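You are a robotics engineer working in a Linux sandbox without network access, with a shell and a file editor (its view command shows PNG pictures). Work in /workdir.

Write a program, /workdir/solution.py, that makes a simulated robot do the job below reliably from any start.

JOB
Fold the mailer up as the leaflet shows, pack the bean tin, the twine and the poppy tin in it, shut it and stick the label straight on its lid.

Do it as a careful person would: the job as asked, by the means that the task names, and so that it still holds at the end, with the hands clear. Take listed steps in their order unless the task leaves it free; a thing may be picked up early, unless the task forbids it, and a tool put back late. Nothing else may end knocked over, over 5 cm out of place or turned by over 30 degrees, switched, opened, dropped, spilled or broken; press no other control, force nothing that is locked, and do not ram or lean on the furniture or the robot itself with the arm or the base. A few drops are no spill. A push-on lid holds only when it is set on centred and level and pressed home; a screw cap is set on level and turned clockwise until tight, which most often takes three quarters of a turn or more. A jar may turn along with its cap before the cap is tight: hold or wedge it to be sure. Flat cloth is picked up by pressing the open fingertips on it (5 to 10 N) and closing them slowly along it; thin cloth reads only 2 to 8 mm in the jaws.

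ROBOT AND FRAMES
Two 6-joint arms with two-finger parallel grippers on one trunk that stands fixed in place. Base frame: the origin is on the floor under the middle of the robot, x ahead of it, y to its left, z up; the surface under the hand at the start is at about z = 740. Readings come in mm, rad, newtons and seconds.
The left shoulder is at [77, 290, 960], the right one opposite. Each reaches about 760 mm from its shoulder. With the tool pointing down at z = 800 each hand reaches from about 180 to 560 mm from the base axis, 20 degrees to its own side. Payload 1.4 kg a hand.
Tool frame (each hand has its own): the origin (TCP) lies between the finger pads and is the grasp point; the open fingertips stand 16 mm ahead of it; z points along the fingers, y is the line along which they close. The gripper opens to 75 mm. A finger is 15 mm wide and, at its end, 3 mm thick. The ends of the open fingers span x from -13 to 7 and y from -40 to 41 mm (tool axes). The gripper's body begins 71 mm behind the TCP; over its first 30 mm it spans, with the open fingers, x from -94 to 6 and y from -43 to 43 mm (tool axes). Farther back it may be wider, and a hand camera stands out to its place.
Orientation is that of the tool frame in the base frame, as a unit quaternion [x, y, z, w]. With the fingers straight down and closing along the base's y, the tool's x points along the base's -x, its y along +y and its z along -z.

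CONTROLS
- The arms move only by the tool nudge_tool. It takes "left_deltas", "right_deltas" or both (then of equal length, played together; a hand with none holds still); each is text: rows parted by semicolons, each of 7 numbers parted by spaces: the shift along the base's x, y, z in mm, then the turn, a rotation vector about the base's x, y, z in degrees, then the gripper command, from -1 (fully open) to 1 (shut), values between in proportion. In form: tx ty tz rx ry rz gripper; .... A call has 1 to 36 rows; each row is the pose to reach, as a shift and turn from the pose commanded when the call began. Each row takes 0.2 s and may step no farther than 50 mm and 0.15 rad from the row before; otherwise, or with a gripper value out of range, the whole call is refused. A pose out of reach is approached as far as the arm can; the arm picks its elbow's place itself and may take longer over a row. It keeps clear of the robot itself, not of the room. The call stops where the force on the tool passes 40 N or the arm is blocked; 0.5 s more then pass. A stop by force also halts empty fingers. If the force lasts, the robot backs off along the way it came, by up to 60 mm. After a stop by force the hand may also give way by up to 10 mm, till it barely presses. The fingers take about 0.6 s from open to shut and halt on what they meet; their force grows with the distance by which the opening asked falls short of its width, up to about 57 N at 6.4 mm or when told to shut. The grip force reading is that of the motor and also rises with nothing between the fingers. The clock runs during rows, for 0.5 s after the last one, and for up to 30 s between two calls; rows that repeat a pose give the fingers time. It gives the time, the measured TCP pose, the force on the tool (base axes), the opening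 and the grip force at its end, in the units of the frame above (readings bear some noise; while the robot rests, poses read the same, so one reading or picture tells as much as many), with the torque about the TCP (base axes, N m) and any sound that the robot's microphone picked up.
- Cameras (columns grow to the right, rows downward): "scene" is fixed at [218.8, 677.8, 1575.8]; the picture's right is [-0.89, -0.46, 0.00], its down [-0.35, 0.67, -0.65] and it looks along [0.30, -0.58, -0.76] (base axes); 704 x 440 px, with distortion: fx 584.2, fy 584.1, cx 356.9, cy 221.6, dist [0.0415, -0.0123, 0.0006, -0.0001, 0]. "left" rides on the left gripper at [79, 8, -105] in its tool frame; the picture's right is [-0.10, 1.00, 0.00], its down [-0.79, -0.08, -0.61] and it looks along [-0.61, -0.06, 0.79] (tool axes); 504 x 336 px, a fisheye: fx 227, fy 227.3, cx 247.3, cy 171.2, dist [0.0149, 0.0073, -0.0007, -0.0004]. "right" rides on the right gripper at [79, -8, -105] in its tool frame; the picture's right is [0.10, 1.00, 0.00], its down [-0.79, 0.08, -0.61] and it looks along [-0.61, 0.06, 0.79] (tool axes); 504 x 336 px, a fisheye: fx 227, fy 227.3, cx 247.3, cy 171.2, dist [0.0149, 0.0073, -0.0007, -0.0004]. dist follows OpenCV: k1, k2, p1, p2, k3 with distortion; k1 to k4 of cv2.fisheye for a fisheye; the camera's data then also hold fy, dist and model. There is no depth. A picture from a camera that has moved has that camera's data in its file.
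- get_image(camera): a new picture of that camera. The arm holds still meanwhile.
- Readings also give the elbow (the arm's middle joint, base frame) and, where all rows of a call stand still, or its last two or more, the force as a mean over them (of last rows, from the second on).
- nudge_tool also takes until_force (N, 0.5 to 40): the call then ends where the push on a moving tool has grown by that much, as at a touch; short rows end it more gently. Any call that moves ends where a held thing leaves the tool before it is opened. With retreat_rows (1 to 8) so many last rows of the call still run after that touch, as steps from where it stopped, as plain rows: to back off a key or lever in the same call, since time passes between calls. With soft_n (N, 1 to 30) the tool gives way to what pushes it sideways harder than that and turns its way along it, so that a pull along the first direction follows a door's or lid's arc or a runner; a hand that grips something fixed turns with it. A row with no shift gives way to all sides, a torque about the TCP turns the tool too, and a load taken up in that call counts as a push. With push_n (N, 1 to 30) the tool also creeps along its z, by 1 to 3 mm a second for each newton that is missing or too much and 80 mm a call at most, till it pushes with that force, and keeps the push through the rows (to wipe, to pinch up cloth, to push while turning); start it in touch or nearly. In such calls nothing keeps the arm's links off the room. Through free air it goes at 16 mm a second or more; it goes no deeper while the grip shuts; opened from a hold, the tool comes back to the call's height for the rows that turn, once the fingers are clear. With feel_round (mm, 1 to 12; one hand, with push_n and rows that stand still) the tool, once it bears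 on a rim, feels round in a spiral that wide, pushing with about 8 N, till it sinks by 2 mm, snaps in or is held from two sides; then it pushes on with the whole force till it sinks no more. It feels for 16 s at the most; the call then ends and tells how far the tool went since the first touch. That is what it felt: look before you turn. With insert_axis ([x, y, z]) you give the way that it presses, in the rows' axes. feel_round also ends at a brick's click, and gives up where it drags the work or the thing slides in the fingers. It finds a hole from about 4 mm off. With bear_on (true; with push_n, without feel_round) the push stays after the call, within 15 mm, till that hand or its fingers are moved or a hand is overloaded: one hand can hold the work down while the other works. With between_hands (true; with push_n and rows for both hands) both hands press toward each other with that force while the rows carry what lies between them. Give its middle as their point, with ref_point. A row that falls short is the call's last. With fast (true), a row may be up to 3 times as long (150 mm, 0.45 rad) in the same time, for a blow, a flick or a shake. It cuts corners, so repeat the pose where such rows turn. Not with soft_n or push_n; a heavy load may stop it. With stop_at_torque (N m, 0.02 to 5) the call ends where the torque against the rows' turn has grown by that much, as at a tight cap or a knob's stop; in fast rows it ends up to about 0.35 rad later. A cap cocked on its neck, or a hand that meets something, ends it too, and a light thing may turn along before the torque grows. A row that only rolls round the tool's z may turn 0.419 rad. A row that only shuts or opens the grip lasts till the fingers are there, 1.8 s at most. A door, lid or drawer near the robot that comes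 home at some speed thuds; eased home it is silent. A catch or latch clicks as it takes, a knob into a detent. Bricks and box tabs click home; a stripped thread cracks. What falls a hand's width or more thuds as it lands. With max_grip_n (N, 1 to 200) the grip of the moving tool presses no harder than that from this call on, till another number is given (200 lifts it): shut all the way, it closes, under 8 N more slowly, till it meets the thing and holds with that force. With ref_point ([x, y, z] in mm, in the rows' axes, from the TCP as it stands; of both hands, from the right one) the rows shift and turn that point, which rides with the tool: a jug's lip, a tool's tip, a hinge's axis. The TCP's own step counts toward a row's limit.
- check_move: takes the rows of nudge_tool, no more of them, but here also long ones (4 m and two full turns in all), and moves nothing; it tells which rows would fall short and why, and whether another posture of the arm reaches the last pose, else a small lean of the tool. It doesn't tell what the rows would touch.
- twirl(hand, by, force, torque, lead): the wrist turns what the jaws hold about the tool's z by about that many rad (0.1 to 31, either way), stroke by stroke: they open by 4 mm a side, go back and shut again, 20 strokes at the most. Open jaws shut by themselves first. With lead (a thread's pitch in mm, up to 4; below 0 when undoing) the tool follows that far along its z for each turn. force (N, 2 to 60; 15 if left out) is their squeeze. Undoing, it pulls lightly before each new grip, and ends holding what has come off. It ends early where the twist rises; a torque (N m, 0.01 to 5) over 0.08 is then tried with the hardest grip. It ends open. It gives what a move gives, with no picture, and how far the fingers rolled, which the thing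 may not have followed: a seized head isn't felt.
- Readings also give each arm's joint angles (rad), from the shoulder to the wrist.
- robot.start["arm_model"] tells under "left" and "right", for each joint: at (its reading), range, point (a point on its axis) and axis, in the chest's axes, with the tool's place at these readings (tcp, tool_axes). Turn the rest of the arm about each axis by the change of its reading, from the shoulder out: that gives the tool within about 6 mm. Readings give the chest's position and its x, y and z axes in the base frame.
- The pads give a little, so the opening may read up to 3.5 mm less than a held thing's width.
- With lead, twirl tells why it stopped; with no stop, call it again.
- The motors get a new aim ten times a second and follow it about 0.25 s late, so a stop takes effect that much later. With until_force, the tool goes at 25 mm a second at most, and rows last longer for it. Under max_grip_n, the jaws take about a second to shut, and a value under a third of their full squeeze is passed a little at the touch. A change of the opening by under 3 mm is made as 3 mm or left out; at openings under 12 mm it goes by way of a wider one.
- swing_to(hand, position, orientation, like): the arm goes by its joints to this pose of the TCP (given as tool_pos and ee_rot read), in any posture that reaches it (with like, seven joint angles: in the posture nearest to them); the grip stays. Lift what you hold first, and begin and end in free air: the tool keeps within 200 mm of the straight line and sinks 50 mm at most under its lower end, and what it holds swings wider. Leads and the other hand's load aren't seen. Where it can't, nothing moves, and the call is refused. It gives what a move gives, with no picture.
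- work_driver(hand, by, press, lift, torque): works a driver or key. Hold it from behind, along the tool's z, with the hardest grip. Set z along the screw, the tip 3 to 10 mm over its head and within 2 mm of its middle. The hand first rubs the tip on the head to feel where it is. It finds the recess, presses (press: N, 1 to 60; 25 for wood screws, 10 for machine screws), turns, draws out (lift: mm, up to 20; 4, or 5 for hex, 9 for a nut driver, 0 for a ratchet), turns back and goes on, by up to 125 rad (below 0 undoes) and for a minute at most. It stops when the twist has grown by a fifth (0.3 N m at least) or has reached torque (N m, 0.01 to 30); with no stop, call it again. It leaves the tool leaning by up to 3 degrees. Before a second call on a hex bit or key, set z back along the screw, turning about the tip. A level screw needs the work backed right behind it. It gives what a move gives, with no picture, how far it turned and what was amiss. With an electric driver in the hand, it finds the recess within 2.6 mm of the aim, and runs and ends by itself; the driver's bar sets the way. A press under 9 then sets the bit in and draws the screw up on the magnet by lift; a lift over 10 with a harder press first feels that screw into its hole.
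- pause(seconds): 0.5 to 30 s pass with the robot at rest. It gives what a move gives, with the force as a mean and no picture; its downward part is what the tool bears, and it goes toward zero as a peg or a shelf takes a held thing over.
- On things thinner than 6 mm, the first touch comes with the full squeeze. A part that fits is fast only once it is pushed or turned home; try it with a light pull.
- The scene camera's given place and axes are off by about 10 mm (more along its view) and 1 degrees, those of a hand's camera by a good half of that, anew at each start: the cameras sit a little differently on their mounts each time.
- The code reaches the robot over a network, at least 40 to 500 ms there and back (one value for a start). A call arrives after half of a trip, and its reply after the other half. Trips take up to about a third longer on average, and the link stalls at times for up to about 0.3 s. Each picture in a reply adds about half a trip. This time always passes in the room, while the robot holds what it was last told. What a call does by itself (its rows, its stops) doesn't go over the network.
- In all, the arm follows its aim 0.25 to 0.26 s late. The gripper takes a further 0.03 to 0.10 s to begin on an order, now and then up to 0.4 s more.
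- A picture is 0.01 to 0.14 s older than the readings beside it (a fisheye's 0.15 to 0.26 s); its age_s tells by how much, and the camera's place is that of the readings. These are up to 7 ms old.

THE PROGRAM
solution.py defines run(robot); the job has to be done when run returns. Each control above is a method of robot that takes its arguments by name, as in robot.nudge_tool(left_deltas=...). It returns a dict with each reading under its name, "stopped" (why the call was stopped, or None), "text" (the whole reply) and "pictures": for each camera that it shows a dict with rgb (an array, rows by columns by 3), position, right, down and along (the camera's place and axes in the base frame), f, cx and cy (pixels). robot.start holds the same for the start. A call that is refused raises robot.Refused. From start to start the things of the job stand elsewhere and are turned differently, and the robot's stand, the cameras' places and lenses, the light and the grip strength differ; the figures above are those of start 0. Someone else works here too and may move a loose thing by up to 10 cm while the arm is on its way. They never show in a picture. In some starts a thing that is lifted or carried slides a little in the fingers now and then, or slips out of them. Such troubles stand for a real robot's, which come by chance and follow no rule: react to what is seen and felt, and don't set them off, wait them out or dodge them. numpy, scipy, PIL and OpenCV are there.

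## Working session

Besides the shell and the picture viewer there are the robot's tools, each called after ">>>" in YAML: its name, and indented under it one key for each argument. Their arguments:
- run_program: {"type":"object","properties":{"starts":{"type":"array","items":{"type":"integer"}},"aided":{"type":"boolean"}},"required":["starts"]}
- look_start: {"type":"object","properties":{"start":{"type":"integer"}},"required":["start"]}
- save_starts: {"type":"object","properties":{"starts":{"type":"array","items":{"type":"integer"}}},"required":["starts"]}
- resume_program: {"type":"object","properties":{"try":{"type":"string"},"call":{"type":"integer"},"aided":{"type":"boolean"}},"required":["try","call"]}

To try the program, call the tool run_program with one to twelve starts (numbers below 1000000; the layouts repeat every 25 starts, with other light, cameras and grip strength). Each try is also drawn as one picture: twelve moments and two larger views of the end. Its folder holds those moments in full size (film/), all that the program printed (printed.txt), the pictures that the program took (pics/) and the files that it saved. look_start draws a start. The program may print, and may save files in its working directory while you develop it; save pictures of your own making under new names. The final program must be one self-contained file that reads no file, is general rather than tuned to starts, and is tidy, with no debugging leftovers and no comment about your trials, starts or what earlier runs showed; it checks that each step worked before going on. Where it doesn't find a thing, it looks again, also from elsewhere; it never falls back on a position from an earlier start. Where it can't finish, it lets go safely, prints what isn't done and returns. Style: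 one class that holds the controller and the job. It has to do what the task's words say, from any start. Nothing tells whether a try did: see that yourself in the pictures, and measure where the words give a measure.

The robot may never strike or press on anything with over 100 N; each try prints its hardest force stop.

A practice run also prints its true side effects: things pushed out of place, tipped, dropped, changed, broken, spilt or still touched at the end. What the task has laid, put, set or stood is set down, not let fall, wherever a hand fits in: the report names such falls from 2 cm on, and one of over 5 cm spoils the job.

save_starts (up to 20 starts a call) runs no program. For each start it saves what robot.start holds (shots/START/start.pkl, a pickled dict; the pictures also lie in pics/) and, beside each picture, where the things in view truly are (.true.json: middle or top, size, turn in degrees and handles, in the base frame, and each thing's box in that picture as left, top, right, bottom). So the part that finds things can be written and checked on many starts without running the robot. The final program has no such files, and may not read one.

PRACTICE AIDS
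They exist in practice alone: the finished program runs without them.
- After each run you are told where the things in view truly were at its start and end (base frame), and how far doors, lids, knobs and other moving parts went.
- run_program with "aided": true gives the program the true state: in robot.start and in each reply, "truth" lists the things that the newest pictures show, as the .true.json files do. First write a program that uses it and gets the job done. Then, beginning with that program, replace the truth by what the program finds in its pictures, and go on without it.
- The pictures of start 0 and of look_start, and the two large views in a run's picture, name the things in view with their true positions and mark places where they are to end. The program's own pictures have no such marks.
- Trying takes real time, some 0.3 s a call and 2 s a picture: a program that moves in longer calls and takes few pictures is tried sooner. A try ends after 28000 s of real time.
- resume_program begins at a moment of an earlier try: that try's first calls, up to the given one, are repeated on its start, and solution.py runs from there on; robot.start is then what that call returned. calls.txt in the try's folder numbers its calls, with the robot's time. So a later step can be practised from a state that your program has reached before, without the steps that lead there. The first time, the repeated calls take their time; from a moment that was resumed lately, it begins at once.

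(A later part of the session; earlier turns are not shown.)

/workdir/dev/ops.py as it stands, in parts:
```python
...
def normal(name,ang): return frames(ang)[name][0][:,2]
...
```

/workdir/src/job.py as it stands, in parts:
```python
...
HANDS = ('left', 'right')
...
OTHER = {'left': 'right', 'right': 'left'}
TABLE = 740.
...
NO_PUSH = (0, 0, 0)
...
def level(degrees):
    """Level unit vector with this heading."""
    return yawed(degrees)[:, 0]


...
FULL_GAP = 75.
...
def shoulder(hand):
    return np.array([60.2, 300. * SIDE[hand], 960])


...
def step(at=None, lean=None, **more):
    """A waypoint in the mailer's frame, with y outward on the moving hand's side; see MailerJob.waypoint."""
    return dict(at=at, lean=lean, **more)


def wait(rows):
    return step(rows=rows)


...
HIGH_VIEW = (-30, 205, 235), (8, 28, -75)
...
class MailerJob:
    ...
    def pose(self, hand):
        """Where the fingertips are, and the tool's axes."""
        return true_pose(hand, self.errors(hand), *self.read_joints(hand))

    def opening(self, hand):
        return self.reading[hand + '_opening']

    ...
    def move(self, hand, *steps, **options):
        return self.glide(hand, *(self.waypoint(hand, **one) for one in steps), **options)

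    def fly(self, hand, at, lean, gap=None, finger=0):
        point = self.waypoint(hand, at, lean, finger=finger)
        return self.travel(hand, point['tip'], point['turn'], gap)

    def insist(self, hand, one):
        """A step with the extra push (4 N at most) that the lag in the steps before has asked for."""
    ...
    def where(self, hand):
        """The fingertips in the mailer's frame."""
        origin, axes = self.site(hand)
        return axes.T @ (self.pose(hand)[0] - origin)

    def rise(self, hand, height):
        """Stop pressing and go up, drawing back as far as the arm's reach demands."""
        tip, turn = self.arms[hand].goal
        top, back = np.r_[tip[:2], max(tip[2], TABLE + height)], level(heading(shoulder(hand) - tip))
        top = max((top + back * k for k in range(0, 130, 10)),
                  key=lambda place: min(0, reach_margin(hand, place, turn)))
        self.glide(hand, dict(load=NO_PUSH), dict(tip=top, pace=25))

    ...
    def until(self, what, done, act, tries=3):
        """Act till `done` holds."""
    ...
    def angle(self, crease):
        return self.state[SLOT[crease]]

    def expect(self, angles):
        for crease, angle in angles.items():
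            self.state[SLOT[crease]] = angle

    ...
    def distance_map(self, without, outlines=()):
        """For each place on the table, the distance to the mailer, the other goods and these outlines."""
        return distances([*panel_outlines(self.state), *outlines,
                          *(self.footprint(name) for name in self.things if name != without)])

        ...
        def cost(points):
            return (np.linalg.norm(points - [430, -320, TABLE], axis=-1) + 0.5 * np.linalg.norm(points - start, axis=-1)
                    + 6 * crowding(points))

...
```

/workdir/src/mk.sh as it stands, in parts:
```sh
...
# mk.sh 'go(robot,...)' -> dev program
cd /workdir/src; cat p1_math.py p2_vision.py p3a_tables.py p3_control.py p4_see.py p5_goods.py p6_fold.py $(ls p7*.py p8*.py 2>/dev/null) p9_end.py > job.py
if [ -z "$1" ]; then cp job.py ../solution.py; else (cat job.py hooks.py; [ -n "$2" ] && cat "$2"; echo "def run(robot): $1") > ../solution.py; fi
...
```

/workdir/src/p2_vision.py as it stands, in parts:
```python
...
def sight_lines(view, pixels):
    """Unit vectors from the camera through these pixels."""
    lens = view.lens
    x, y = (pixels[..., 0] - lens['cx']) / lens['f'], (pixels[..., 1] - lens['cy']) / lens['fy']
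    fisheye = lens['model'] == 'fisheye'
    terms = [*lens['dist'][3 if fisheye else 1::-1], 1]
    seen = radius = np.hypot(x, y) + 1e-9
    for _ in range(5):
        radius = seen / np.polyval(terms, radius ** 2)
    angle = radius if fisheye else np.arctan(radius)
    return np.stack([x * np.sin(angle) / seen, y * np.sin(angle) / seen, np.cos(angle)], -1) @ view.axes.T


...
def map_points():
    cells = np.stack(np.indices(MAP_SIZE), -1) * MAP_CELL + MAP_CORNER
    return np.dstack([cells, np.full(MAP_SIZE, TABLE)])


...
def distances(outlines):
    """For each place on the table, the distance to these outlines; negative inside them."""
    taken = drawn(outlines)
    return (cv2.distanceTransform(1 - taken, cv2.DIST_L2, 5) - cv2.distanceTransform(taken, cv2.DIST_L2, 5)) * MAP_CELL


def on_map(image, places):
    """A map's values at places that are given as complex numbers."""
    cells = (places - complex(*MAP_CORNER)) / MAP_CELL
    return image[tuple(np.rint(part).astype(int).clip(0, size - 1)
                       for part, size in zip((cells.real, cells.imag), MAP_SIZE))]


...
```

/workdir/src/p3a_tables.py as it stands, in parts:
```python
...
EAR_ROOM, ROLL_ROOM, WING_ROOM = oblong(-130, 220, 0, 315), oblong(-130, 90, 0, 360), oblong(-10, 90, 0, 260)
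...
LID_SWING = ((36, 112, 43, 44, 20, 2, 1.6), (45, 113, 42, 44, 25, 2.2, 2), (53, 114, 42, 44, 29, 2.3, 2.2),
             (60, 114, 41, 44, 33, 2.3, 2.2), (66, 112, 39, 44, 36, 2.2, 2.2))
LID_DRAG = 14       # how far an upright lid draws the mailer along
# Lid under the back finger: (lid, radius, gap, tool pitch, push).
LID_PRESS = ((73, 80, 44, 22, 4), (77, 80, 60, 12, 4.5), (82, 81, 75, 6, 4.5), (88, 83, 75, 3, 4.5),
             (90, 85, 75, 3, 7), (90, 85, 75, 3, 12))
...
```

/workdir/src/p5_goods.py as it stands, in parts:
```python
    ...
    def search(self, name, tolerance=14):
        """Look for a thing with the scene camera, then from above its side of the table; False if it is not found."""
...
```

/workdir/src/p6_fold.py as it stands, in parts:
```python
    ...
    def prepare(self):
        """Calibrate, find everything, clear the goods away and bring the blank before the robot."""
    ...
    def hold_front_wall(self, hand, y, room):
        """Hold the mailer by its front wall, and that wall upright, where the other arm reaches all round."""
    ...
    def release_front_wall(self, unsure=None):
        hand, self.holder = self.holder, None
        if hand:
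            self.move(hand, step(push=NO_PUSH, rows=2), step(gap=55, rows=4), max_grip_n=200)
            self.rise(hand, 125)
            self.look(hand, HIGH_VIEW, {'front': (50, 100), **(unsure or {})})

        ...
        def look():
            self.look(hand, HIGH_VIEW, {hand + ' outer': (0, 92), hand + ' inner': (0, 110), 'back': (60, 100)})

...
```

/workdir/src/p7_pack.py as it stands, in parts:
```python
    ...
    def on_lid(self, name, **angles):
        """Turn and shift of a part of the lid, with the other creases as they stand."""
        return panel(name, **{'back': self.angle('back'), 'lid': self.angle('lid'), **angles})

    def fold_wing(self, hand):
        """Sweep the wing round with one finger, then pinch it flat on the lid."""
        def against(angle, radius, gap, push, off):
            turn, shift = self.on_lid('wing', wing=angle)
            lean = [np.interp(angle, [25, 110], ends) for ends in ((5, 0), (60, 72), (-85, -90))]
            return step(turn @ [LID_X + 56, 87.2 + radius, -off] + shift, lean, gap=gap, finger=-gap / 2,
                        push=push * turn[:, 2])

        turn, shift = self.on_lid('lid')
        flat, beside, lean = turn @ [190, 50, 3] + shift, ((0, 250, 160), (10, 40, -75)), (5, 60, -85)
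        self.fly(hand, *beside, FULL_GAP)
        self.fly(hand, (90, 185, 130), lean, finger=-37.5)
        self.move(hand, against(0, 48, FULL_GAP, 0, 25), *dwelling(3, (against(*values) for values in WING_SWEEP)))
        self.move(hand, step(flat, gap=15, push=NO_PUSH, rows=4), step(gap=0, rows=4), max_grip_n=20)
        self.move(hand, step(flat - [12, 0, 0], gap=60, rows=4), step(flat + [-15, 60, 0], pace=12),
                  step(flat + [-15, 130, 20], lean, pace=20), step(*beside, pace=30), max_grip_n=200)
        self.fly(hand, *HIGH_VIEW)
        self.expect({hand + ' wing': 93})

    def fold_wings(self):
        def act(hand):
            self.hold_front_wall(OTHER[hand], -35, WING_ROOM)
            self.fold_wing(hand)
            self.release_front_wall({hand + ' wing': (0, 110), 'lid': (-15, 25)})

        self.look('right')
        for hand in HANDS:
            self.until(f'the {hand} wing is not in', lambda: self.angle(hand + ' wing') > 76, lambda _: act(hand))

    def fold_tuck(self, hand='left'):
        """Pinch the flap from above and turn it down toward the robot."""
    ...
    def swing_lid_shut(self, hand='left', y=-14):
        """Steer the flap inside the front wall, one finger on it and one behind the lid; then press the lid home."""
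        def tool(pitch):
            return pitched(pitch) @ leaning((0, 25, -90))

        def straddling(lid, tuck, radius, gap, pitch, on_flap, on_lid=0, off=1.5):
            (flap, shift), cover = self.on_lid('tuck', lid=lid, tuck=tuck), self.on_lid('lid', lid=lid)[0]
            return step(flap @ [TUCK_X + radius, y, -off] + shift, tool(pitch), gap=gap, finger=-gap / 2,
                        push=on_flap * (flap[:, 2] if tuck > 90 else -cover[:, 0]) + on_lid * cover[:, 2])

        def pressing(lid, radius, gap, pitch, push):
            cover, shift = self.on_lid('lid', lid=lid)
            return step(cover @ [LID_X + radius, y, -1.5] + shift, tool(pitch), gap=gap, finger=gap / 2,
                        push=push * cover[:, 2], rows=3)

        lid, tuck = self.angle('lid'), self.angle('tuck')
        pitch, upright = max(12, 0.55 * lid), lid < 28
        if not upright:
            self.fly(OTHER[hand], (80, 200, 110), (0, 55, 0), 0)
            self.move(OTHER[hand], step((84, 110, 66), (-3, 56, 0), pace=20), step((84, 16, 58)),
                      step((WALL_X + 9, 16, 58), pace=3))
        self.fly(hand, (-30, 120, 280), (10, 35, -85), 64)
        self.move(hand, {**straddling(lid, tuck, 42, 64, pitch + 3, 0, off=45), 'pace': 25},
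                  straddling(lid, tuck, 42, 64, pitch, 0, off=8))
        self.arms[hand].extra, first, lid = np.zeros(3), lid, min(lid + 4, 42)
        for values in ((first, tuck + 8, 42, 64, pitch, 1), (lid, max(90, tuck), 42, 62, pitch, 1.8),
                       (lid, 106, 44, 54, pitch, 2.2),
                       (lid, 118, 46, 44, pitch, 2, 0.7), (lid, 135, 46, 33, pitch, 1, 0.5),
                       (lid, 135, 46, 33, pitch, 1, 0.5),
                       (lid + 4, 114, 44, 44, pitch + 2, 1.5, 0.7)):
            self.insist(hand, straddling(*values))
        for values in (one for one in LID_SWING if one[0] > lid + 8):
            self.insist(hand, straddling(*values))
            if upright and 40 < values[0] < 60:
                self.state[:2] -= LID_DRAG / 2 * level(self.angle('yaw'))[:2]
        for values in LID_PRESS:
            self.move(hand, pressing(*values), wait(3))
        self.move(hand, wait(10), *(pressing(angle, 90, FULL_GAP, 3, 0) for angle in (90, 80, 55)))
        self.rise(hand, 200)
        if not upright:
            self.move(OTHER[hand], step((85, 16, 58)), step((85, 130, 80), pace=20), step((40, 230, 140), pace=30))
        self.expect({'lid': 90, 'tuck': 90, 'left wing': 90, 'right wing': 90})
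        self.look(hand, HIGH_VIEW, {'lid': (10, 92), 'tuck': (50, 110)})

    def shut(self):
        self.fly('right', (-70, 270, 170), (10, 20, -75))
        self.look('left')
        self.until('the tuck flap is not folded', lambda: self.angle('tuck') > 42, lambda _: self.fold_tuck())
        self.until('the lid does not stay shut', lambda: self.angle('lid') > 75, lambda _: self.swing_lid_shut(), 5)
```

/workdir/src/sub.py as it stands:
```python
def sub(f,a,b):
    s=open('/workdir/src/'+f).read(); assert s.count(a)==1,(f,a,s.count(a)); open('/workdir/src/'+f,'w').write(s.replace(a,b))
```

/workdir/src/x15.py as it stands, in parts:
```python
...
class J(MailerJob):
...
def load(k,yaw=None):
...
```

```bash
cd /workdir/src; cat p8_label.py | sed -n 95,166p; grep -n "def hold_front_wall" -A48 p6_fold.py; cat x24.py; cat dry.py | head -60
```

```text
        The glue holds on to the lower finger, so the other hand pins the label while the fingers draw out.
        """
        def held(angle, back=0, **more):
            return step(shift + turn @ (label_arc(angle, corner) - [back, 0, 0]),
                        turn @ pitched(62) @ leaning((0, 0, roll)),
                        pace=4, **more)

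        shift, turn, lower = np.zeros(3), np.eye(3), 7 * np.sign(roll)
        self.move('left', step(held(45)['at'] + 30 * UP, held(45)['lean'], pace=35), wait(1))
        self.look('right')
        self.move('left', *dwelling(3, (held(angle) for angle in (45, 38, 30, 22, 15))))
        for _ in range(3):
            seen = self.label_on_lid()
            if seen is None:
                self.rise('left', 200)
                return False
            if abs(seen.yaw) < 1.5 and np.linalg.norm(seen.place) < 6:
                break
            back = yawed(-np.clip(seen.yaw, -12, 12))
            shift, turn = back @ (shift - seen.place), back @ turn
            self.move('left', held(15, rows=4), wait(3))
        self.move('left', held(8), wait(3), held(3), wait(3))
        self.fly('right', (28, -6, 135), (-10, 30, -90), 0)
        self.move('right', step((28, -6, 88)), step((28, -6, 76), pace=4))
        self.bear_down('right', 10)
        self.move('left', held(3, gap=14, finger=lower, rows=4), max_grip_n=200)
        self.move('left', *dwelling(3, (held(3, back, finger=lower) for back in (6, 12, 20, 30, 42))),
                  step(held(3, 42)['at'] + [0, 15, 60]))
        self.move('right', step(push=NO_PUSH, rows=2), step((28, -6, 100)))
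        return True

    def tap(self, places, force):
        self.move('right', *(one for x, y in places for one in (
            step((x, y, 88), (5, 15, -30), pace=15), step((x, y, 74)), step(push=(0, 0, -force), rows=2),
            step((x - 3, y, 88), push=NO_PUSH, rows=2))))

    def press_label(self):
        """Press the label on all over and the lid home once more, and check both."""
        def shut_by_touch(force):
            self.move('right', step((-42, 0, 95)), step((-42, 0, 74), pace=6))
            self.bear_down('right', force)
            height = self.where('right')[2]
            self.move('right', step((-45, 0, 95), push=NO_PUSH, rows=3))
            return height < LID_HEIGHT + 6

        self.park('left')
        self.look('right')
        self.fly('right', (30, 44, 125), (5, 15, -30), 0)
        for x in (30, 0, -30):
            self.tap([(x, y) for y in (44, 22, 0, -22, -44)], 5)
        home = any(shut_by_touch(force) for force in (12, 18, 24))
        self.rise('right', 160)
        seen = self.label_on_lid()
        self.look('right', HIGH_VIEW, {'lid': (50, 92)})
        if not home or self.angle('lid') < 76:
            raise RuntimeError('the lid is not quite shut')
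        if seen is None or abs(seen.yaw) > 5:
            raise RuntimeError('the label is not straight on the lid')

    def stick_label(self):
        def fetch():
            self.spread_arms()
            self.find('label')
            self.park('left')
            self.look('right')
            corner, roll, pitch = self.approach_label()
            self.peel_label(corner, roll, pitch)
            return self.lay_label(corner, roll)

        if not any(fetch() for _ in range(3)):
            raise RuntimeError('the label does not come off its backing')

258:    def hold_front_wall(self, hand, y, room):
259-        """Hold the mailer by its front wall, and that wall upright, where the other arm reaches all round."""
260-        x, y = self.hold_x, self.lane(room, self.hold_x, y) if hand == 'right' else y
261-
262-        def carry(_):
263-            self.carry(hand, x, y, 0, 3)
264-            self.bear_down(hand, 12)
265-            self.look(OTHER[hand])
266-
267-        if self.holder == hand:
268-            return
269-        self.release_front_wall()
270-        self.holder, top = hand, on_panel('front', [-128, 55, 0], front=self.angle('front'))[0]
271-        self.fly(hand, (-70, 190, 170), (0, 15, -80), 50)
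272-        self.fly(hand, (top, 55, 115), (1.5, 20, -90))
273-        self.move(hand, step((top, 55, 52), pace=12), step((-WALL_X - 1, 55, 48), pace=5, gap=0), wait(4),
274-                  max_grip_n=40)
275-        self.anchor(hand)
276-        self.bear_down(hand, 12)
277-        self.expect({'front': 90})
278-        self.look(OTHER[hand], HIGH_VIEW, {'front': (50, 100)})
279-        self.until('the mailer cannot be slid into place', lambda: self.near(x, y - 6, (12, 17, 4)), carry)
280-
281-    def release_front_wall(self, unsure=None):
282-        hand, self.holder = self.holder, None
283-        if hand:
284-            self.move(hand, step(push=NO_PUSH, rows=2), step(gap=55, rows=4), max_grip_n=200)
285-            self.rise(hand, 125)
286-            self.look(hand, HIGH_VIEW, {'front': (50, 100), **(unsure or {})})
287-
288-    # ------------------------------------------------------------ ears
289-
290-    def fold_ear(self, hand, wall, attempt):
291-        """Pass well behind an ear and sweep it round, low down, till it nearly lies on its wall."""
292-        ear, sign, stand = wall + '_ear', 1 if wall == 'back' else -1, self.angle(wall)
293-        now = self.angle(f'{hand} {ear}')
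294-        first = now if now > 10 else min(-8, now)
295-        path = [(first, *EAR_SWEEP[wall][0][1:]), *(one for one in EAR_SWEEP[wall] if one[0] > first)]
296-
297-        def against(angle, off, lean, push=1.8 + 1.2 * attempt):
298-            give = np.interp(angle, [90, 150], [0, 10]) if wall == 'back' and push else 0
299-            turn, shift = panel(ear, **{wall: max(stand - give, min(stand, 62)), ear: angle})
300-            radius = WALL_X + np.interp(angle, [30, 120], [16, 26])
301-            return step(turn @ [sign * radius, 132, -off] + shift, lean, push=turn[:, 2] * push)
302-
303-        start = against(min(first, 0), path[0][1] + (20 if wall == 'back' else 12), None)['at']
304-        behind = start + [(wall == 'back') * (16 + 5 * attempt), 0, 0]
305-        self.fly(hand, (-30, 220, 170), (10, 20, 0), 0)
306-        self.fly(hand, behind + [0, 70, 50], path[0][2])
src=open('/workdir/src/x15.py').read(); exec(src[:src.index("if __name__")])
def folded(j,x,y,yaw=0):
    j.state=flat_state(x,y,yaw); j.locked={}
    j.expect({'front':89,'back':91,**{f'{h} {k}':v for h in HANDS for k,v in ROLLED.items()}})
for k in range(25):
    j=load(k); j.prepare(); out=[]; y=j.packing_lane()
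    for yy in (y,y-10):
        folded(j,388,yy); T=dict(j.things)
        for n in GOODS:
            g=j.grasp(n,[PACKING[n][0]])
            if g is None:
                t=j.drag_pose(n); out.append('%s NONE%s%s lid %.0f'%(n[0],j.things[n].place[:2].round(),j.way_nearer(n),j.lid_room(j.things[n].place,t)))
            else: out.append('%s%d(%.0f)'%(n[0],round(heading(g[:,2])),j.lid_room(j.things[n].place,g)))
            del j.things[n]
        j.things=T; out.append('|')
    print(k,'work_y',j.work_y,'pack y %.0f'%y,*out)
# reach
j=load(24)
for hand in HANDS:
  for y in (0,-56,-130):
    j.state=flat_state(396,y,0); o=[]
    for X in (108,124,134,142):
        o.append(min(reach_margin(hand,p['tip'],p['turn']) for p in [j.waypoint(hand,np.array(a,float),(0,45,10)) for a in ((X,108,14),(X,153,19),(X,178,64))]))
    print(hand,y,np.round(o,2).tolist())
for y in (-35,0,40):
    j.state=flat_state(390,y,0); o=[]
    for n,(pitch,yaw,gap,way) in PACKING.items():
        pts=[j.waypoint('right',np.array(at,float),pitched(tilt)@yawed(yaw)@leaning((pitch,0,0))) for *at,tilt in [(-25,way[0][1],115,way[0][3]),*way]]
        o.append(min(reach_margin('right',p['tip'],p['turn']) for p in pts))
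    print(y,np.round(o,2).tolist())
exec(open('/workdir/src/off.py').read())
import traceback
class DryRobot:
    Refused=ValueError
    def __init__(s,start): s.start=dict(start); s.r=dict(start,text='',stopped=None); s.n=0; s.rows=0
    def set(s,h,p,R): s.r=dict(s.r); s.r[h+'_tool_pos']=p; s.r[h+'_ee_rot']=Rotation.from_matrix(R).as_quat(); return s.r
    def nudge_tool(s,**k):
        h='left' if 'left_deltas' in k else 'right'; rows=k[h+'_deltas'].split(';'); v=np.array(rows[-1].split(),float); s.n+=1; s.rows+=len(rows)
        s.r[h+'_opening']=48 if v[6]>0.99 else (1-v[6])*37.5; s.r[h+'_grip_force']=12; s.r['text']='click click'
        p0,R0=s.job.arms[h].sent; s.poses+=[(p0+w[:3],rotation(np.radians(w[3:6]))@R0,w[6]) for w in (np.array(r.split(),float) for r in rows)]
        a=s.job.arms[h]; return s.set(h,*forward(h,a.joints))
    def swing_to(s,hand,position,orientation,like): return s.set(hand,np.array(position),Rotation.from_quat(orientation).as_matrix())
class Dry(MailerJob):
    def __init__(s,x,y,yaw=0):
        super().__init__(DryRobot(pickle.load(open('/workdir/shots/1/start.pkl','rb')))); s.robot.job=s; s.state=flat_state(x,y,yaw); s.bad={}; s.log=[]
        s.table=Record(near=210,right=-404,far=720); s.work_x,s.work_y,s.hold_x=x,y,390
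    def flag(s,kind,v):
        tag=[f.name for f in traceback.extract_stack() if f.name not in('flag','solve','play','glide','move','sweep','travel','fly','<lambda>','<genexpr>','insist')][-1]
        s.bad[tag,kind]=max(v,s.bad.get((tag,kind),0))
    def solve(s,hand,tip,turn,motion):
        m=reach_margin(hand,tip,turn)
        if m<0.06:
            t=within_reach(hand,tip,turn); d=np.degrees(np.linalg.norm(rotvec(t@turn.T))); j=inverse(hand,tip-turn@TIP,turn)[0]; k=np.minimum(j-JOINT_LOW,JOINT_HIGH-j)
            s.flag(hand[0]+(' tilt' if d else ' j%d'%(k.argmin()+1) if k.min()<=m+1e-6 else ' span'),d or -m*100)
        p=tip-turn@TIP; t=(clear_of_trunk(p,turn)[0]-p)[0]
        if t>0: s.flag(hand[0]+' trunk',t)
        return inverse(hand,p,turn)[0] if m<-0.25 and not d else super().solve(hand,tip,turn,motion)
    def look(s,hand,stance=HIGH_VIEW,unsure=None):
        s.fly(hand,*stance)
        for k in unsure or ():
            if s.angle(k)==0 and k not in('lid','base') and stance is LOW_VIEW: s.expect({k:18})
    def find(s,name): pass
    def see(s,c): return None
    def label_on_lid(s): s.fly('right',*LABEL_VIEW); return Record(place=np.zeros(3),yaw=0)
    def spot(s,v,name): return s.things[name]
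    def search(s,*a): return True
    def bring(s,*a): pass
    def carry(s,hand,x,y,yaw,press): super().carry(hand,x+s.off[0],y+s.off[1],yaw+s.off[2],press)
    def until(s,what,done,act,tries=3):
        if 'slid into' in what: return act(0)
        return super().until(what,done,act,tries)
    def seat_strip(s,hand):
        super().seat_strip(hand); s.seats+=1; return s.seats%2==0
    def fold_ear(s,hand,wall,f):
        super().fold_ear(hand,wall,f); s.expect({'back':70} if wall=='back' else {})
    def square_back_wall(s,hand):
        try: super().square_back_wall(hand)
        except RuntimeError: s.expect({'back':87})
    def play(s,hand,plan,**o):
        tag=[f.name for f in traceback.extract_stack() if f.name not in('flag','solve','play','glide','move','sweep','travel','fly','<lambda>','<genexpr>','insist','look','until')][-1]
        s.robot.poses=[]; other=s.arms[OTHER[hand]]; ok=super().play(hand,plan,**o)
        s.log.append((tag,hand,s.robot.poses,(*other.sent,1-2*other.gap/FULL_GAP),[j for j,*_ in plan],other.joints,s.state.copy())); return ok
    def pick(s,name,p): s.travel('right',[480,-330,780],leaning((p[0],0,0)),0)
def dry(x,y,yaw=0,label=(456,367,2),skip=1,off=(0,0,0)):
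    d=Dry(x,y,yaw); d.off=off; d.seats=0; d.things={n:Record(place=np.array([480,-330,740.]),yaw=0) for n in GOODS}; d.things['label']=Record(place=np.array([*label[:2],740.]),yaw=label[2])
    if skip>1: d.expect({k:90 for k in PARTS[1:]})
    for n,f in d.stages()[skip:]: f()
    print((x,y,yaw) if skip==1 else (label,d.plan_label_grip()),d.robot.n,d.robot.rows,'; '.join('%s %s %.0f'%(*k,v) for k,v in d.bad.items()))
    return d
if __name__=='__main__':
```

```bash
cd /workdir; sed -n 186,235p runs/121_start1018/dbg.txt; echo; for d in runs/12[01]*; do echo $d; grep -h "fold_wing" $d/dbg.txt | grep -v MARK | cut -c1-90; done | head -90; head -c 600 runs/119_start5003/calls.txt
```

```text
577 put_in r [-52. -45. 130.] err [ 3. -3.  0.] op 57 x=389 y=-12
MARK pack call 578 real 1606
GOODS [ 36. -25.  11.] [-21. -28.  12.] [-12.  38.  11.]
582 LOOK r 628 0.76  | off: x-2 y-2 | 
590 LOOK l 421 0.79 front=90 | off:  | 
591 carry r [-62.  78.  45.] err [-0. -3. -0.] op 2 y=-33
596 LOOK l 471 0.83  | off:  | 
600 fold_wing l [ 59.  55. 128.] err [ 0.  1. -1.] op 50 Lwing=135 lid=-3
601 fold_wing l [ 61.  50. 126.] err [ 1.  0. -3.] op 8 Lwing=172 lid=0
602 fold_wing l [  1. 247. 167.] err [ 1. -3.  7.] op 60 
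605 rise r [-55.  55. 128.] err [ 6. -5.  4.] op 55 Lwing=93
609 LOOK r 628 0.79 front=90 Lwing=94 lid=1 | off: x-2 y-2 | 
612 hold_front_wall l [-63.  55.  46.] err [-1. -0. -2.] op 3 x=387
617 LOOK r 300 0.78 front=90 | off: x-3 y-5 | 
621 fold_wing r [ 57.  57. 127.] err [ 0.  2. -2.] op 50 Rwing=129 lid=-2
622 fold_wing r [ 56.  52. 125.] err [-3.  2. -4.] op 27 Rwing=144
626 rise l [-56.  56. 128.] err [ 4. -2.  5.] op 55 Rwing=76
630 LOOK l 670 0.85 front=90 Rwing=83 lid=1 | off: Rwing+8 x-1 | 
MARK fold_wings call 630 real 1780
635 LOOK l 612 0.81  | off: Rwing+8 x-2 | 
637 fold_tuck l [ 62.  16. 217.] err [-0.  1. -5.] op 2 lid=1
639 fold_tuck l [ 63.  16. 193.] err [0. 1. 3.] op 2 tuck=95 lid=3 y=-35 tilt=9
640 fold_tuck l [-17.  59. 254.] err [ 1. -2. 11.] op 44 tuck=52 lid=1 x=385 tilt=0
644 LOOK l 566 0.73 tuck=53 lid=3 | off: Rwing+7 x-1 | 
646 swing_lid_shut l [ 57. -14. 230.] err [-1.  0.  1.] op 65 lid=3
647 swing_lid_shut l [ 50. -15. 220.] err [-1. -1.  1.] op 65 tuck=63 lid=5
648 swing_lid_shut l [ 35. -14. 198.] err [-3. -0.  3.] op 62 tuck=86 lid=9
649 swing_lid_shut l [ 35. -14. 190.] err [ 1. -0.  8.] op 54 tuck=100
650 swing_lid_shut l [ 33. -15. 179.] err [ 1. -1.  7.] op 44 tuck=116
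651 swing_lid_shut l [ 34. -16. 163.] err [-1. -2.  2.] op 33 tuck=137
653 swing_lid_shut l [ 23. -13. 162.] err [ -1.   1. -11.] op 44 tuck=130 back=91 tilt=2
654 swing_lid_shut l [  2. -10. 154.] err [13.  4. 12.] op 44 tuck=134 lid=14 x=368 y=-30
655 swing_lid_shut l [ -4. -14. 149.] err [15.  0. 19.] op 44 tuck=138 lid=19 Rtop=92 Rinner=88 x=364 tilt=0
656 swing_lid_shut l [-10. -21. 143.] err [15. -7. 27.] op 44 tuck=145 Rtop=95 Rinner=85 x=349 y=-36
657 swing_lid_shut l [ -3. -23. 145.] err [25. -9. 40.] op 45 tuck=150
658 swing_lid_shut l [  5. -23. 141.] err [37. -9. 45.] op 45 tuck=158
659 swing_lid_shut l [ -7. -26. 116.] err [ 27. -12.  26.] op 45 tuck=143 x=347 tilt=4
660 swing_lid_shut l [-16. -24. 110.] err [ 29. -10.  24.] op 60 lid=17 tuck=117 x=340 tilt=0
661 swing_lid_shut l [-19. -24. 112.] err [ 36. -10.  29.] op 75 lid=14 tuck=106
662 swing_lid_shut l [-17. -25. 113.] err [ 41. -11.  37.] op 75 lid=12
663 swing_lid_shut l [-15. -26. 111.] err [ 45. -12.  38.] op 75 F [-0.  3. 22.] lid=16 tilt=2
664 swing_lid_shut l [-17. -23. 104.] err [43. -9. 31.] op 75 F [-1.  3. 23.] lid=18
665 swing_lid_shut l [-45. -18. 132.] err [ 2. -4.  7.] op 75 lid=7 tuck=89 x=314 y=-29 yaw=-5
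666 rise l [-46. -16. 205.] err [ 1. -2.  7.] op 75 tilt=0
670 LOOK l 510 0.72 lid=11 tuck=88 | off: Rwing+15 Rtop-12 Rinner+13 lid+4 x+2 y+4 | 
671 swing_lid_shut l [-32. 119. 289.] err [-2. -1.  9.] op 64 
673 swing_lid_shut l [ 27. -14. 184.] err [-4. -0. -3.] op 64 tuck=104
674 swing_lid_shut l [ 23. -11. 184.] err [ 1.  3. -2.] op 61 tuck=102
675 swing_lid_shut l [ 23. -11. 170.] err [ 3.  3. -3.] op 54 tuck=119 lid=10
676 swing_lid_shut l [ 20. -11. 161.] err [ 1.  3. -2.] op 44 tuck=126

runs/120_start5024
runs/121_start0
560 fold_wing l [ 58.  57. 127.] err [ 1.  2. -2.] op 50 Lwing=132 lid=-2
561 fold_wing l [ 60.  53. 125.] err [ 1.  3. -3.] op 6 Lwing=172 lid=0
578 fold_wing r [ -3. 249. 153.] err [-3. -1. -7.] op 75 
581 fold_wing r [ 56.  56. 125.] err [-1.  1. -4.] op 50 Rwing=135 lid=-2
582 fold_wing r [ 57.  52. 123.] err [-2.  2. -5.] op 20 Rwing=156
584 fold_wing r [-28. 205. 243.] err [ 2. -0.  8.] op 60 
runs/121_start1011
547 fold_wing l [ -2. 256. 153.] err [-2.  6. -7.] op 75 
548 fold_wing l [128. 195. 125.] err [ 0.  7. -5.] op 75 
550 fold_wing l [ 60.  56. 128.] err [ 2.  1. -1.] op 50 Lwing=133 lid=-3
551 fold_wing l [ 61.  52. 126.] err [ 2.  2. -3.] op 7 Lwing=172 lid=1
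552 fold_wing l [  2. 249. 166.] err [ 2. -1.  6.] op 60 lid=-1
553 fold_wing l [-30. 205. 242.] err [0. 0. 7.] op 60 
568 fold_wing r [ -1. 255. 154.] err [-1.  5. -6.] op 75 
569 fold_wing r [125. 193. 124.] err [-2.  5. -6.] op 75 
571 fold_wing r [ 56.  57. 128.] err [-2.  2. -2.] op 50 Rwing=133 lid=-3
572 fold_wing r [ 59.  53. 122.] err [-1.  3. -7.] op 6 Rwing=172 lid=0
runs/121_start1017
567 fold_wing l [ 58.  56. 128.] err [-0.  1. -1.] op 50 Lwing=131 lid=-2
568 fold_wing l [ 61.  50. 127.] err [ 2.  0. -2.] op 7 Lwing=172 lid=0
569 fold_wing l [  3. 246. 167.] err [ 3. -4.  7.] op 60 
588 fold_wing r [ 56.  56. 127.] err [-1.  2. -2.] op 50 Rwing=134 lid=-3
589 fold_wing r [ 61.  51. 126.] err [ 1.  1. -3.] op 7 Rwing=172 lid=1
590 fold_wing r [  5. 249. 164.] err [ 5. -1.  4.] op 60 lid=-1
runs/121_start1018
600 fold_wing l [ 59.  55. 128.] err [ 0.  1. -1.] op 50 Lwing=135 lid=-3
601 fold_wing l [ 61.  50. 126.] err [ 1.  0. -3.] op 8 Lwing=172 lid=0
602 fold_wing l [  1. 247. 167.] err [ 1. -3.  7.] op 60 
621 fold_wing r [ 57.  57. 127.] err [ 0.  2. -2.] op 50 Rwing=129 lid=-2
622 fold_wing r [ 56.  52. 125.] err [-3.  2. -4.] op 27 Rwing=144
runs/121_start1019
runs/121_start1021
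552 fold_wing l [ -2. 252. 153.] err [-2.  2. -7.] op 75 
553 fold_wing l [130. 194. 126.] err [ 2.  6. -4.] op 75 
555 fold_wing l [ 60.  55. 129.] err [ 2.  0. -0.] op 50 Lwing=139 lid=-4
556 fold_wing l [ 59.  50. 128.] err [-1. -0. -1.] op 8 Lwing=172 lid=1
557 fold_wing l [  2. 248. 165.] err [ 2. -2.  5.] op 60 lid=-1
576 fold_wing r [ 58.  57. 126.] err [-1.  2. -4.] op 50 Rwing=134 lid=-3
577 fold_wing r [ 59.  51. 124.] err [-2.  1. -5.] op 7 Rwing=172 lid=0
579 fold_wing r [-30. 205. 244.] err [ 0. -0.  9.] op 60 
runs/121_start5003
567 fold_wing l [ -5. 251. 154.] err [-5.  1. -6.] op 75 
568 fold_wing l [132. 197. 127.] err [ 5.  8. -3.] op 75 
570 fold_wing l [ 60.  57. 132.] err [2. 2. 2.] op 50 Lwing=137 lid=-3
571 fold_wing l [ 60.  51. 127.] err [-0.  1. -2.] op 7 Lwing=172 lid=1
572 fold_wing l [ -1. 247. 165.] err [-1. -3.  5.] op 60 lid=-1
591 fold_wing r [ 61.  55. 129.] err [ 2. -0. -0.] op 50 Rwing=142 lid=-3
592 fold_wing r [ 59.  49. 126.] err [-1. -1. -3.] op 7 Rwing=172 lid=0
runs/121_start5024
536 fold_wing l [ 57.  57. 127.] err [-1.  2. -2.] op 50 Lwing=132 lid=-2
537 fold_wing l [ 62.  52. 127.] err [ 2.  2. -2.] op 7 Lwing=172 lid=0
538 fold_wing l [  2. 245. 168.] err [ 2. -5.  8.] op 60 
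555 fold_wing r [131. 193. 127.] err [ 4.  5. -3.] op 75 
557 fold_wing r [ 58.  58. 128.] err [-0.  3. -2.] op 50 Rwing=130 lid=-2
558 fold_wing r [ 61.  54. 125.] err [ 1.  4. -4.] op 6 Rwing=172 lid=0
560 fold_wing r [-30. 207. 242.] err [-0.  2.  7.] op 60 
1 0.8 s swing_to
2 6.5 s nudge_tool
3 7.4 s swing_to
4 11.8 s nudge_tool
5 11.8 s get_image
6 16.4 s nudge_tool
7 21.4 s nudge_tool
8 26.4 s nudge_tool
9 26.4 s get_image
10 28.8 s nudge_tool
11 28.8 s get_image
12 31.1 s nudge_tool
13 31.1 s get_image
14 36.2 s nudge_tool
15 36.3 s get_image
16 38.5 s nudge_tool
17 38.5 s get_image
18 41.4 s nudge_tool
19 41.5 s get_image
20 44.6 s nudge_tool
21 44.6 s get_image
22 46.8 s nudge_tool
23 46.9 s get_image
24 48.8 s nudge_tool
25 48.9 s get_image
26 54.1 s nudge_tool
27 54.1 s get_image
28 56.9 s nudge_tool
29 56.9 s get_image
30 59.6 s nudge_toogrep: runs/120_start5024/dbg.txt: No such file or directory
```

```bash
cd /workdir/src; cp -r /workdir/src /workdir/src_bak121; grep -n "^GOODS" -A4 p*.py; grep -n "def distances" -A6 p*.py; grep -n "def packing_lane" -A10 p6_fold.py; python3 - <<'E'
exec(open('sub.py').read())
s=open('p7_pack.py').read()
sub('p7_pack.py','''        """Sweep the wing round with one finger, then pinch it flat on the lid."""
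''','''        """While the other hand holds the mailer, sweep a wing round with one finger and pinch it flat on the lid."""
''')
sub('p7_pack.py','''        turn, shift = self.on_lid('lid')
        flat, beside,''','''        self.hold_front_wall(OTHER[hand], -35, WING_ROOM)
        turn, shift = self.on_lid('lid')
        flat, beside,''')
sub('p7_pack.py','''step(gap=0, rows=4), max_grip_n=20)
        self.move(hand, step(flat - [12''','''step(gap=0, rows=4), max_grip_n=20)
        for force in (28, 34, 40):
            if self.opening(hand) > 11:
                self.move(hand, step(gap=self.opening(hand) + 6, rows=3), step(gap=0, rows=7), max_grip_n=force)
        rest = np.interp(self.opening(hand), [11, 27], [93, 70])
        self.move(hand, step(flat - [12''')
sub('p7_pack.py','''        self.expect({hand + ' wing': 93})

    def fold_wings(self):
        def act(hand):
            self.hold_front_wall(OTHER[hand], -35, WING_ROOM)
            self.fold_wing(hand)
            self.release_front_wall({hand + ' wing': (0, 110), 'lid': (-15, 25)})

        self.look('right')
        for hand in HANDS:
            self.until(f'the {hand} wing is not in', lambda: self.angle(hand + ' wing') > 76, lambda _: act(hand))
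''','''        self.expect({hand + ' wing': rest})
        self.release_front_wall({hand + ' wing': (0, 110), 'lid': (-15, 25)})

    def fold_wings(self):
        self.look('right')
        for hand in HANDS:
            self.until(f'the {hand} wing is not in', lambda: self.angle(hand + ' wing') > 76,
                       lambda _: self.fold_wing(hand))
''')
sub('p7_pack.py','''        """Steer the flap inside the front wall, one finger on it and one behind the lid; then press the lid home."""
''','''        """Steer the flap inside the front wall, one finger on it and one behind the lid; then press the lid home.

        If the lid jams on the way, let go of it and give False.
        """
''')
sub('p7_pack.py','''        lid, tuck = self.angle('lid'), self.angle('tuck')
        pitch, upright''','''        def swings_down():
            for values in (one for one in LID_SWING if one[0] > lid + 8):
                self.insist(hand, straddling(*values))
                if np.linalg.norm(self.arms[hand].goal[0] - self.pose(hand)[0]) > LID_JAM:
                    return False
                if upright and 40 < values[0] < 60:
                    self.state[:2] -= LID_DRAG / 2 * level(self.angle('yaw'))[:2]
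            return True

        lid, tuck = self.angle('lid'), self.angle('tuck')
        pitch, upright''')
sub('p7_pack.py','''        for values in (one for one in LID_SWING if one[0] > lid + 8):
            self.insist(hand, straddling(*values))
            if upright and 40 < values[0] < 60:
                self.state[:2] -= LID_DRAG / 2 * level(self.angle('yaw'))[:2]
        for values in LID_PRESS:
            self.move(hand, pressing(*values), wait(3))
        self.move(hand, wait(10), *(pressing(angle, 90, FULL_GAP, 3, 0) for angle in (90, 80, 55)))
        self.rise(hand, 200)
''','''        free = swings_down()
        if free:
            for values in LID_PRESS:
                self.move(hand, pressing(*values), wait(3))
            self.move(hand, wait(10), *(pressing(angle, 90, FULL_GAP, 3, 0) for angle in (90, 80, 55)))
            self.expect({'lid': 90, 'tuck': 90, 'left wing': 90, 'right wing': 90})
        else:
            self.move(hand, step(self.where(hand), push=NO_PUSH, pace=20), step(gap=FULL_GAP, rows=4))
            self.expect({'lid': 12, 'tuck': 85})
        self.rise(hand, 200 if free else 280)
''')
sub('p7_pack.py','''        self.expect({'lid': 90, 'tuck': 90, 'left wing': 90, 'right wing': 90})
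        self.look(hand, HIGH_VIEW, {'lid': (10, 92), 'tuck': (50, 110)})

    def shut(self):
        self.fly('right', (-70, 270, 170), (10, 20, -75))
        self.look('left')
        self.until('the tuck flap is not folded', lambda: self.angle('tuck') > 42, lambda _: self.fold_tuck())
        self.until('the lid does not stay shut', lambda: self.angle('lid') > 75, lambda _: self.swing_lid_shut(), 5)
''','''        self.look(hand, HIGH_VIEW, {'lid': (10 if free else -2, 92), 'tuck': (50, 110)})
        return free

    def shut(self):
        def make_way():
            self.fly('right', (-70, 270, 170), (10, 20, -75))
            self.look('left')

        def swing(_):
            if not self.swing_lid_shut() and self.angle('lid') < 28:
                for hand in HANDS:
                    self.fold_wing(hand)
                make_way()

        make_way()
        self.until('the tuck flap is not folded', lambda: self.angle('tuck') > 42, lambda _: self.fold_tuck())
        self.until('the lid does not stay shut', lambda: self.angle('lid') > 75, swing, 5)
''')
sub('p3a_tables.py','''LID_DRAG = 14       # how far an upright lid draws the mailer along
''','''LID_DRAG = 14       # how far an upright lid draws the mailer along
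LID_JAM = 28        # how far the fingers lag when the lid has jammed
''')
sub('p5_goods.py','''        for _ in range(5):
            before, grasp''','''        for attempt in range(5):
            before, grasp''')
E
grep -n "def best_state" -A14 p2_vision.py; grep -n "def fit_shape" -A32 p2_vision.py; grep -h "swing_lid_shut" ../runs/1[01]*/dbg.txt ../runs/121*/dbg.txt | grep -E "op 4[3-6]" | python3 -c "
import sys,re,numpy as np
v=[np.linalg.norm([float(x) for x in re.search(r'err \[(.*?)\]',l)[1].split()]) for l in sys.stdin if 'err' in l]
print(len(v),np.sort(np.round(v))[-40:])"
```

```text
p2_vision.py:305:GOODS = {'bean tin': TIN, 'twine': REEL, 'poppy tin': TIN}
p2_vision.py-306-LABEL_LENGTH, LABEL_WIDTH, FEEDER_HEIGHT = 91., 110., 75.
p2_vision.py-307-LABEL = np.array([(x * LABEL_LENGTH / 2, y * LABEL_WIDTH / 2, FEEDER_HEIGHT) for x in (-1, 1) for y in (-1, 1)])
p2_vision.py-308-FEEDER = np.array([(x, y, 0.) for x, y in oblong(-46, 96, -60, 60)])       # with the label, about its middle
p2_vision.py-309-COMPASS = np.array([level(angle)[:2] for angle in range(0, 360, 8)])
p2_vision.py:94:def distances(outlines):
p2_vision.py-95-    """For each place on the table, the distance to these outlines; negative inside them."""
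p2_vision.py-96-    taken = drawn(outlines)
p2_vision.py-97-    return (cv2.distanceTransform(1 - taken, cv2.DIST_L2, 5) - cv2.distanceTransform(taken, cv2.DIST_L2, 5)) * MAP_CELL
p2_vision.py-98-
p2_vision.py-99-
p2_vision.py-100-def on_map(image, places):
477:    def packing_lane(self):
478-        """How far to the left the mailer has to stand for the right hand to get at the goods past its lid."""
479-        wanted = min(40, max(self.things[name].place[1] for name in GOODS) + 250)
480-        return max(-35, self.lane(WING_ROOM, 390, wanted))
481-
482-    def roll_left_wall(self):
483-        self.hold_front_wall('right', self.work_y, ROLL_ROOM)
484-        self.roll_wall('left')
485-        self.carry('right', 390, self.packing_lane(), 0, 3)
486-        self.release_front_wall()
487-
270:def best_state(views, candidates, costs):
271-    """The candidate whose silhouette covers the green best, less its cost."""
272-    scores = -np.array(costs, float)
273-    frames = [panel_frames(state) for state in candidates]
274-    corners = np.vstack([np.vstack(panel_outlines(state)) for state in candidates])
275-    for view in views:
276-        pixels = project(view, corners)
277-        low, high = (np.clip(bound, 0, view.bright.shape[::-1]).astype(int)
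278-                     for bound in (pixels.min(0) - 15, pixels.max(0) + 15))
279-        grid = np.stack(np.meshgrid(*(np.arange(a, b, 4) for a, b in zip(low, high))), -1).reshape(-1, 2)
280-        votes, lines = green_votes(view)[grid[:, 1], grid[:, 0]], sight_lines(view, grid)
281-        keep = (votes != 0) & ((votes > 0) | unhidden(view, lines, np.inf))
282-        scores += [np.isfinite(depths(frame, view.eye, lines[keep])).any(0) @ votes[keep] for frame in frames]
283-    return candidates[int(scores.argmax())]
284-
338:def fit_shape(view, contour, shape):
339-    """Place and yaw of a convex shape on the table that fills a contour, and by how much it may miss."""
340-    height = TABLE + shape[:, 2].max()
341-    outline = onto_level(view, sight_lines(view, contour), height)
342-    extents = (outline @ COMPASS.T).max(0)
343-    place, yaw = np.r_[(outline.min(0) + outline.max(0)) / 2, TABLE], 0
344-    for span in (90, 8, 1.5):
345-        trials = []
346-        for angle in yaw + np.linspace(-span, span, 19):
347-            corners = onto_level(view, place + shape @ yawed(angle).T - view.eye, height)
348-            gaps = extents - (corners @ COMPASS.T).max(0)
349-            shift = 2 * gaps @ COMPASS / len(COMPASS)
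350-            trials.append((np.std(gaps - COMPASS @ shift), angle, gaps.mean(), shift))
351-        miss, yaw, excess, shift = min(trials, key=lambda trial: trial[0])
352-        place[:2] += shift
353-    pixel = np.sum((place - view.eye) ** 2) / (view.eye[2] - height) / view.lens['f']
354-    return Record(place=place, yaw=wrapped(yaw, 180), miss=np.linalg.norm([miss, excess / 2, 0.6 * pixel]))
355-
356-
136 [12. 12. 12. 12. 12. 12. 12. 12. 13. 13. 13. 13. 13. 13. 14. 14. 14. 14.
 14. 14. 15. 15. 15. 15. 15. 16. 17. 18. 18. 20. 21. 21. 24. 24. 25. 32.
 32. 39. 48. 59.]
```

```bash
cd /workdir/src; grep "swing_lid_shut" ../runs/1[01]*/dbg.txt ../runs/121*/dbg.txt | grep -E "op 4[3-6]" | python3 -c "
import sys,re,numpy as np
for l in sys.stdin:
    if 'err' in l and np.linalg.norm([float(x) for x in re.search(r'err \[(.*?)\]',l)[1].split()])>20: print(l.strip()[8:150])"; sed -n 296,305p p2_vision.py
cat > x26.py <<'E'
src=open('/workdir/src/x15.py').read(); exec(src[:src.index("if __name__")])
import multiprocessing as mp
def variant(wg,dg,aside):
    def free_places(self, name, outlines, cost):
        points = map_points()
        x, y = points[..., 0], points[..., 1]
        reach = np.linalg.norm(points[..., :2] - shoulder('right')[:2], axis=-1)
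        allowed = ((reach > 250) & (reach < 528) & (y < -60) & (y > self.table.right + 40)
                   & (x > max(self.table.near + 45, 290)) & (x < self.table.far - 50))
        crowding = np.maximum(0, 48 - self.distance_map(name, outlines)) + wg*np.maximum(0, dg - self.distance_map(name))
        costs = np.where(allowed, cost(points) + 30 * crowding, np.inf)
        while np.isfinite(costs).any():
            best = points.reshape(-1, 3)[costs.argmin()]
            costs[np.linalg.norm(points - best, axis=-1) < 20] = np.inf
            yield best
    def set_aside(s,outlines):
        goal=next(s.free_places(s.cur,outlines,lambda points: np.linalg.norm(points-[*aside,TABLE],axis=-1)))
        z=complex(*goal[:2]); s.dg=min(s.dg,float(on_map(s.distance_map(s.cur),np.array([z]))[0])); s.dz=min(s.dz,float(on_map(distances(outlines),np.array([z]))[0]))
        s.things[s.cur]=Record(place=goal,yaw=0); s.moved+=1; return True
    J.free_places=free_places; J.set_aside=set_aside; J.bring=lambda s,x,y:None
def one(a):
    v,k,seed=a; variant(*v); r=np.random.default_rng(seed); j=load(k); j.dg=j.dz=99
    j.table=Record(near=j.table.near+r.normal(0,4),right=j.table.right+r.normal(3,6),far=j.table.far+r.normal(-3,8))
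    try: j.prepare()
    except RuntimeError as e: return v,k,-1,-1,9
    return v,k,j.dg,j.dz,len(j.log)
if __name__=='__main__':
    V=[(0,44,(560,-380)),(3,44,(560,-380)),(3,44,(620,-400)),(3,46,(600,-420))]
    R=mp.Pool().map(one,[(v,k,s) for v in V for k in range(25) for s in range(3)])
    for v in V:
        r=[x for x in R if x[0]==v]; print(v,'goods',sorted((round(x[2]),x[1]) for x in r)[:9]); print('    zone',sorted((round(x[3]),x[1]) for x in r)[:12],'drags',sum(x[4] for x in r))
E
nproc; time timeout 280 python3 x26.py
```

```text
103_start17/dbg.txt:571 swing_lid_shut l [ -6. -14. 146.] err [13. -0. 16.] op 44 tuck=137 Rtop=85 Rinner=95 x=372 y=-28
108_start14/dbg.txt:710 swing_lid_shut l [ -2. -11. 146.] err [18.  3. 17.] op 44 tuck=135 lid=22 Rtop=88 Rinner=92
108_start15/dbg.txt:638 swing_lid_shut l [ -5.  -9. 143.] err [14.  5. 14.] op 44 tuck=138 lid=21 Rtop=84 Rinner=96
121_start0/dbg.txt:615 swing_lid_shut l [ -6. -14. 146.] err [13.  0. 17.] op 44 lid=24 Rwing=85 Rtop=88 Rinner=92
121_start1018/dbg.txt:655 swing_lid_shut l [ -4. -14. 149.] err [15.  0. 19.] op 44 tuck=138 lid=19 Rtop=92 Rinner=88 x=364 tilt=0
121_start1018/dbg.txt:656 swing_lid_shut l [-10. -21. 143.] err [15. -7. 27.] op 44 tuck=145 Rtop=95 Rinner=85 x=349 y=-36
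121_start1018/dbg.txt:657 swing_lid_shut l [ -3. -23. 145.] err [25. -9. 40.] op 45 tuck=150
121_start1018/dbg.txt:658 swing_lid_shut l [  5. -23. 141.] err [37. -9. 45.] op 45 tuck=158
121_start1018/dbg.txt:659 swing_lid_shut l [ -7. -26. 116.] err [ 27. -12.  26.] op 45 tuck=143 x=347 tilt=4
121_start1018/dbg.txt:684 swing_lid_shut l [-16. -15. 115.] err [16. -1. 18.] op 44 tuck=148
121_start1018/dbg.txt:685 swing_lid_shut l [-12. -16. 113.] err [22. -2. 23.] op 44 tuck=142 tilt=11
            trial[:2] += (np.array(np.unravel_index(match.argmax(), match.shape)) - 60 - [row, column]) * MAP_CELL
            best = max(best, (match.max(), trial), key=lambda pair: pair[0])
    return best[1]


# ---------------------------------------------------------------- the goods and the label

TIN = np.array([(x, y, z) for x in (-35, 35) for y in (-24, 24) for z in (10, 16)], float)      # its coloured lid
REEL = np.array([(*level(angle)[:2] * 27, z) for angle in range(0, 360, 15) for z in (2, 17)])
GOODS = {'bean tin': TIN, 'twine': REEL, 'poppy tin': TIN}
2
(0, 44, (560, -380)) goods [(16, 18), (20, 18), (20, 18), (32, 17), (32, 17), (34, 3), (34, 19), (35, 14), (36, 5)]
    zone [(18, 18), (20, 18), (22, 18), (30, 17), (32, 17), (34, 11), (36, 5), (36, 5), (36, 5), (36, 14), (36, 14), (36, 17)] drags 32
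(3, 44, (560, -380)) goods [(40, 3), (43, 14), (43, 14), (43, 14), (43, 18), (44, 3), (44, 3), (44, 5), (44, 5)]
    zone [(-12, 18), (-8, 18), (-4, 18), (22, 17), (26, 3), (28, 17), (29, 3), (29, 6), (29, 11), (30, 3), (31, 6), (32, 5)] drags 33
(3, 44, (620, -400)) goods [(36, 17), (36, 17), (40, 3), (43, 14), (43, 14), (43, 14), (43, 21), (44, 3), (44, 3)]
    zone [(-12, 18), (-8, 18), (-4, 18), (16, 17), (26, 3), (29, 3), (30, 3), (32, 14), (32, 14), (32, 14), (34, 21), (36, 2)] drags 33
(3, 46, (600, -420)) goods [(40, 3), (44, 3), (44, 5), (45, 3), (46, 2), (46, 5), (46, 5), (46, 6), (46, 6)]
    zone [(-16, 18), (-12, 18), (-8, 18), (8, 17), (12, 17), (16, 17), (24, 14), (24, 14), (24, 14), (26, 3), (29, 3), (30, 3)] drags 33
real	1m20.847s
user	2m20.839s
sys	0m1.247s
```

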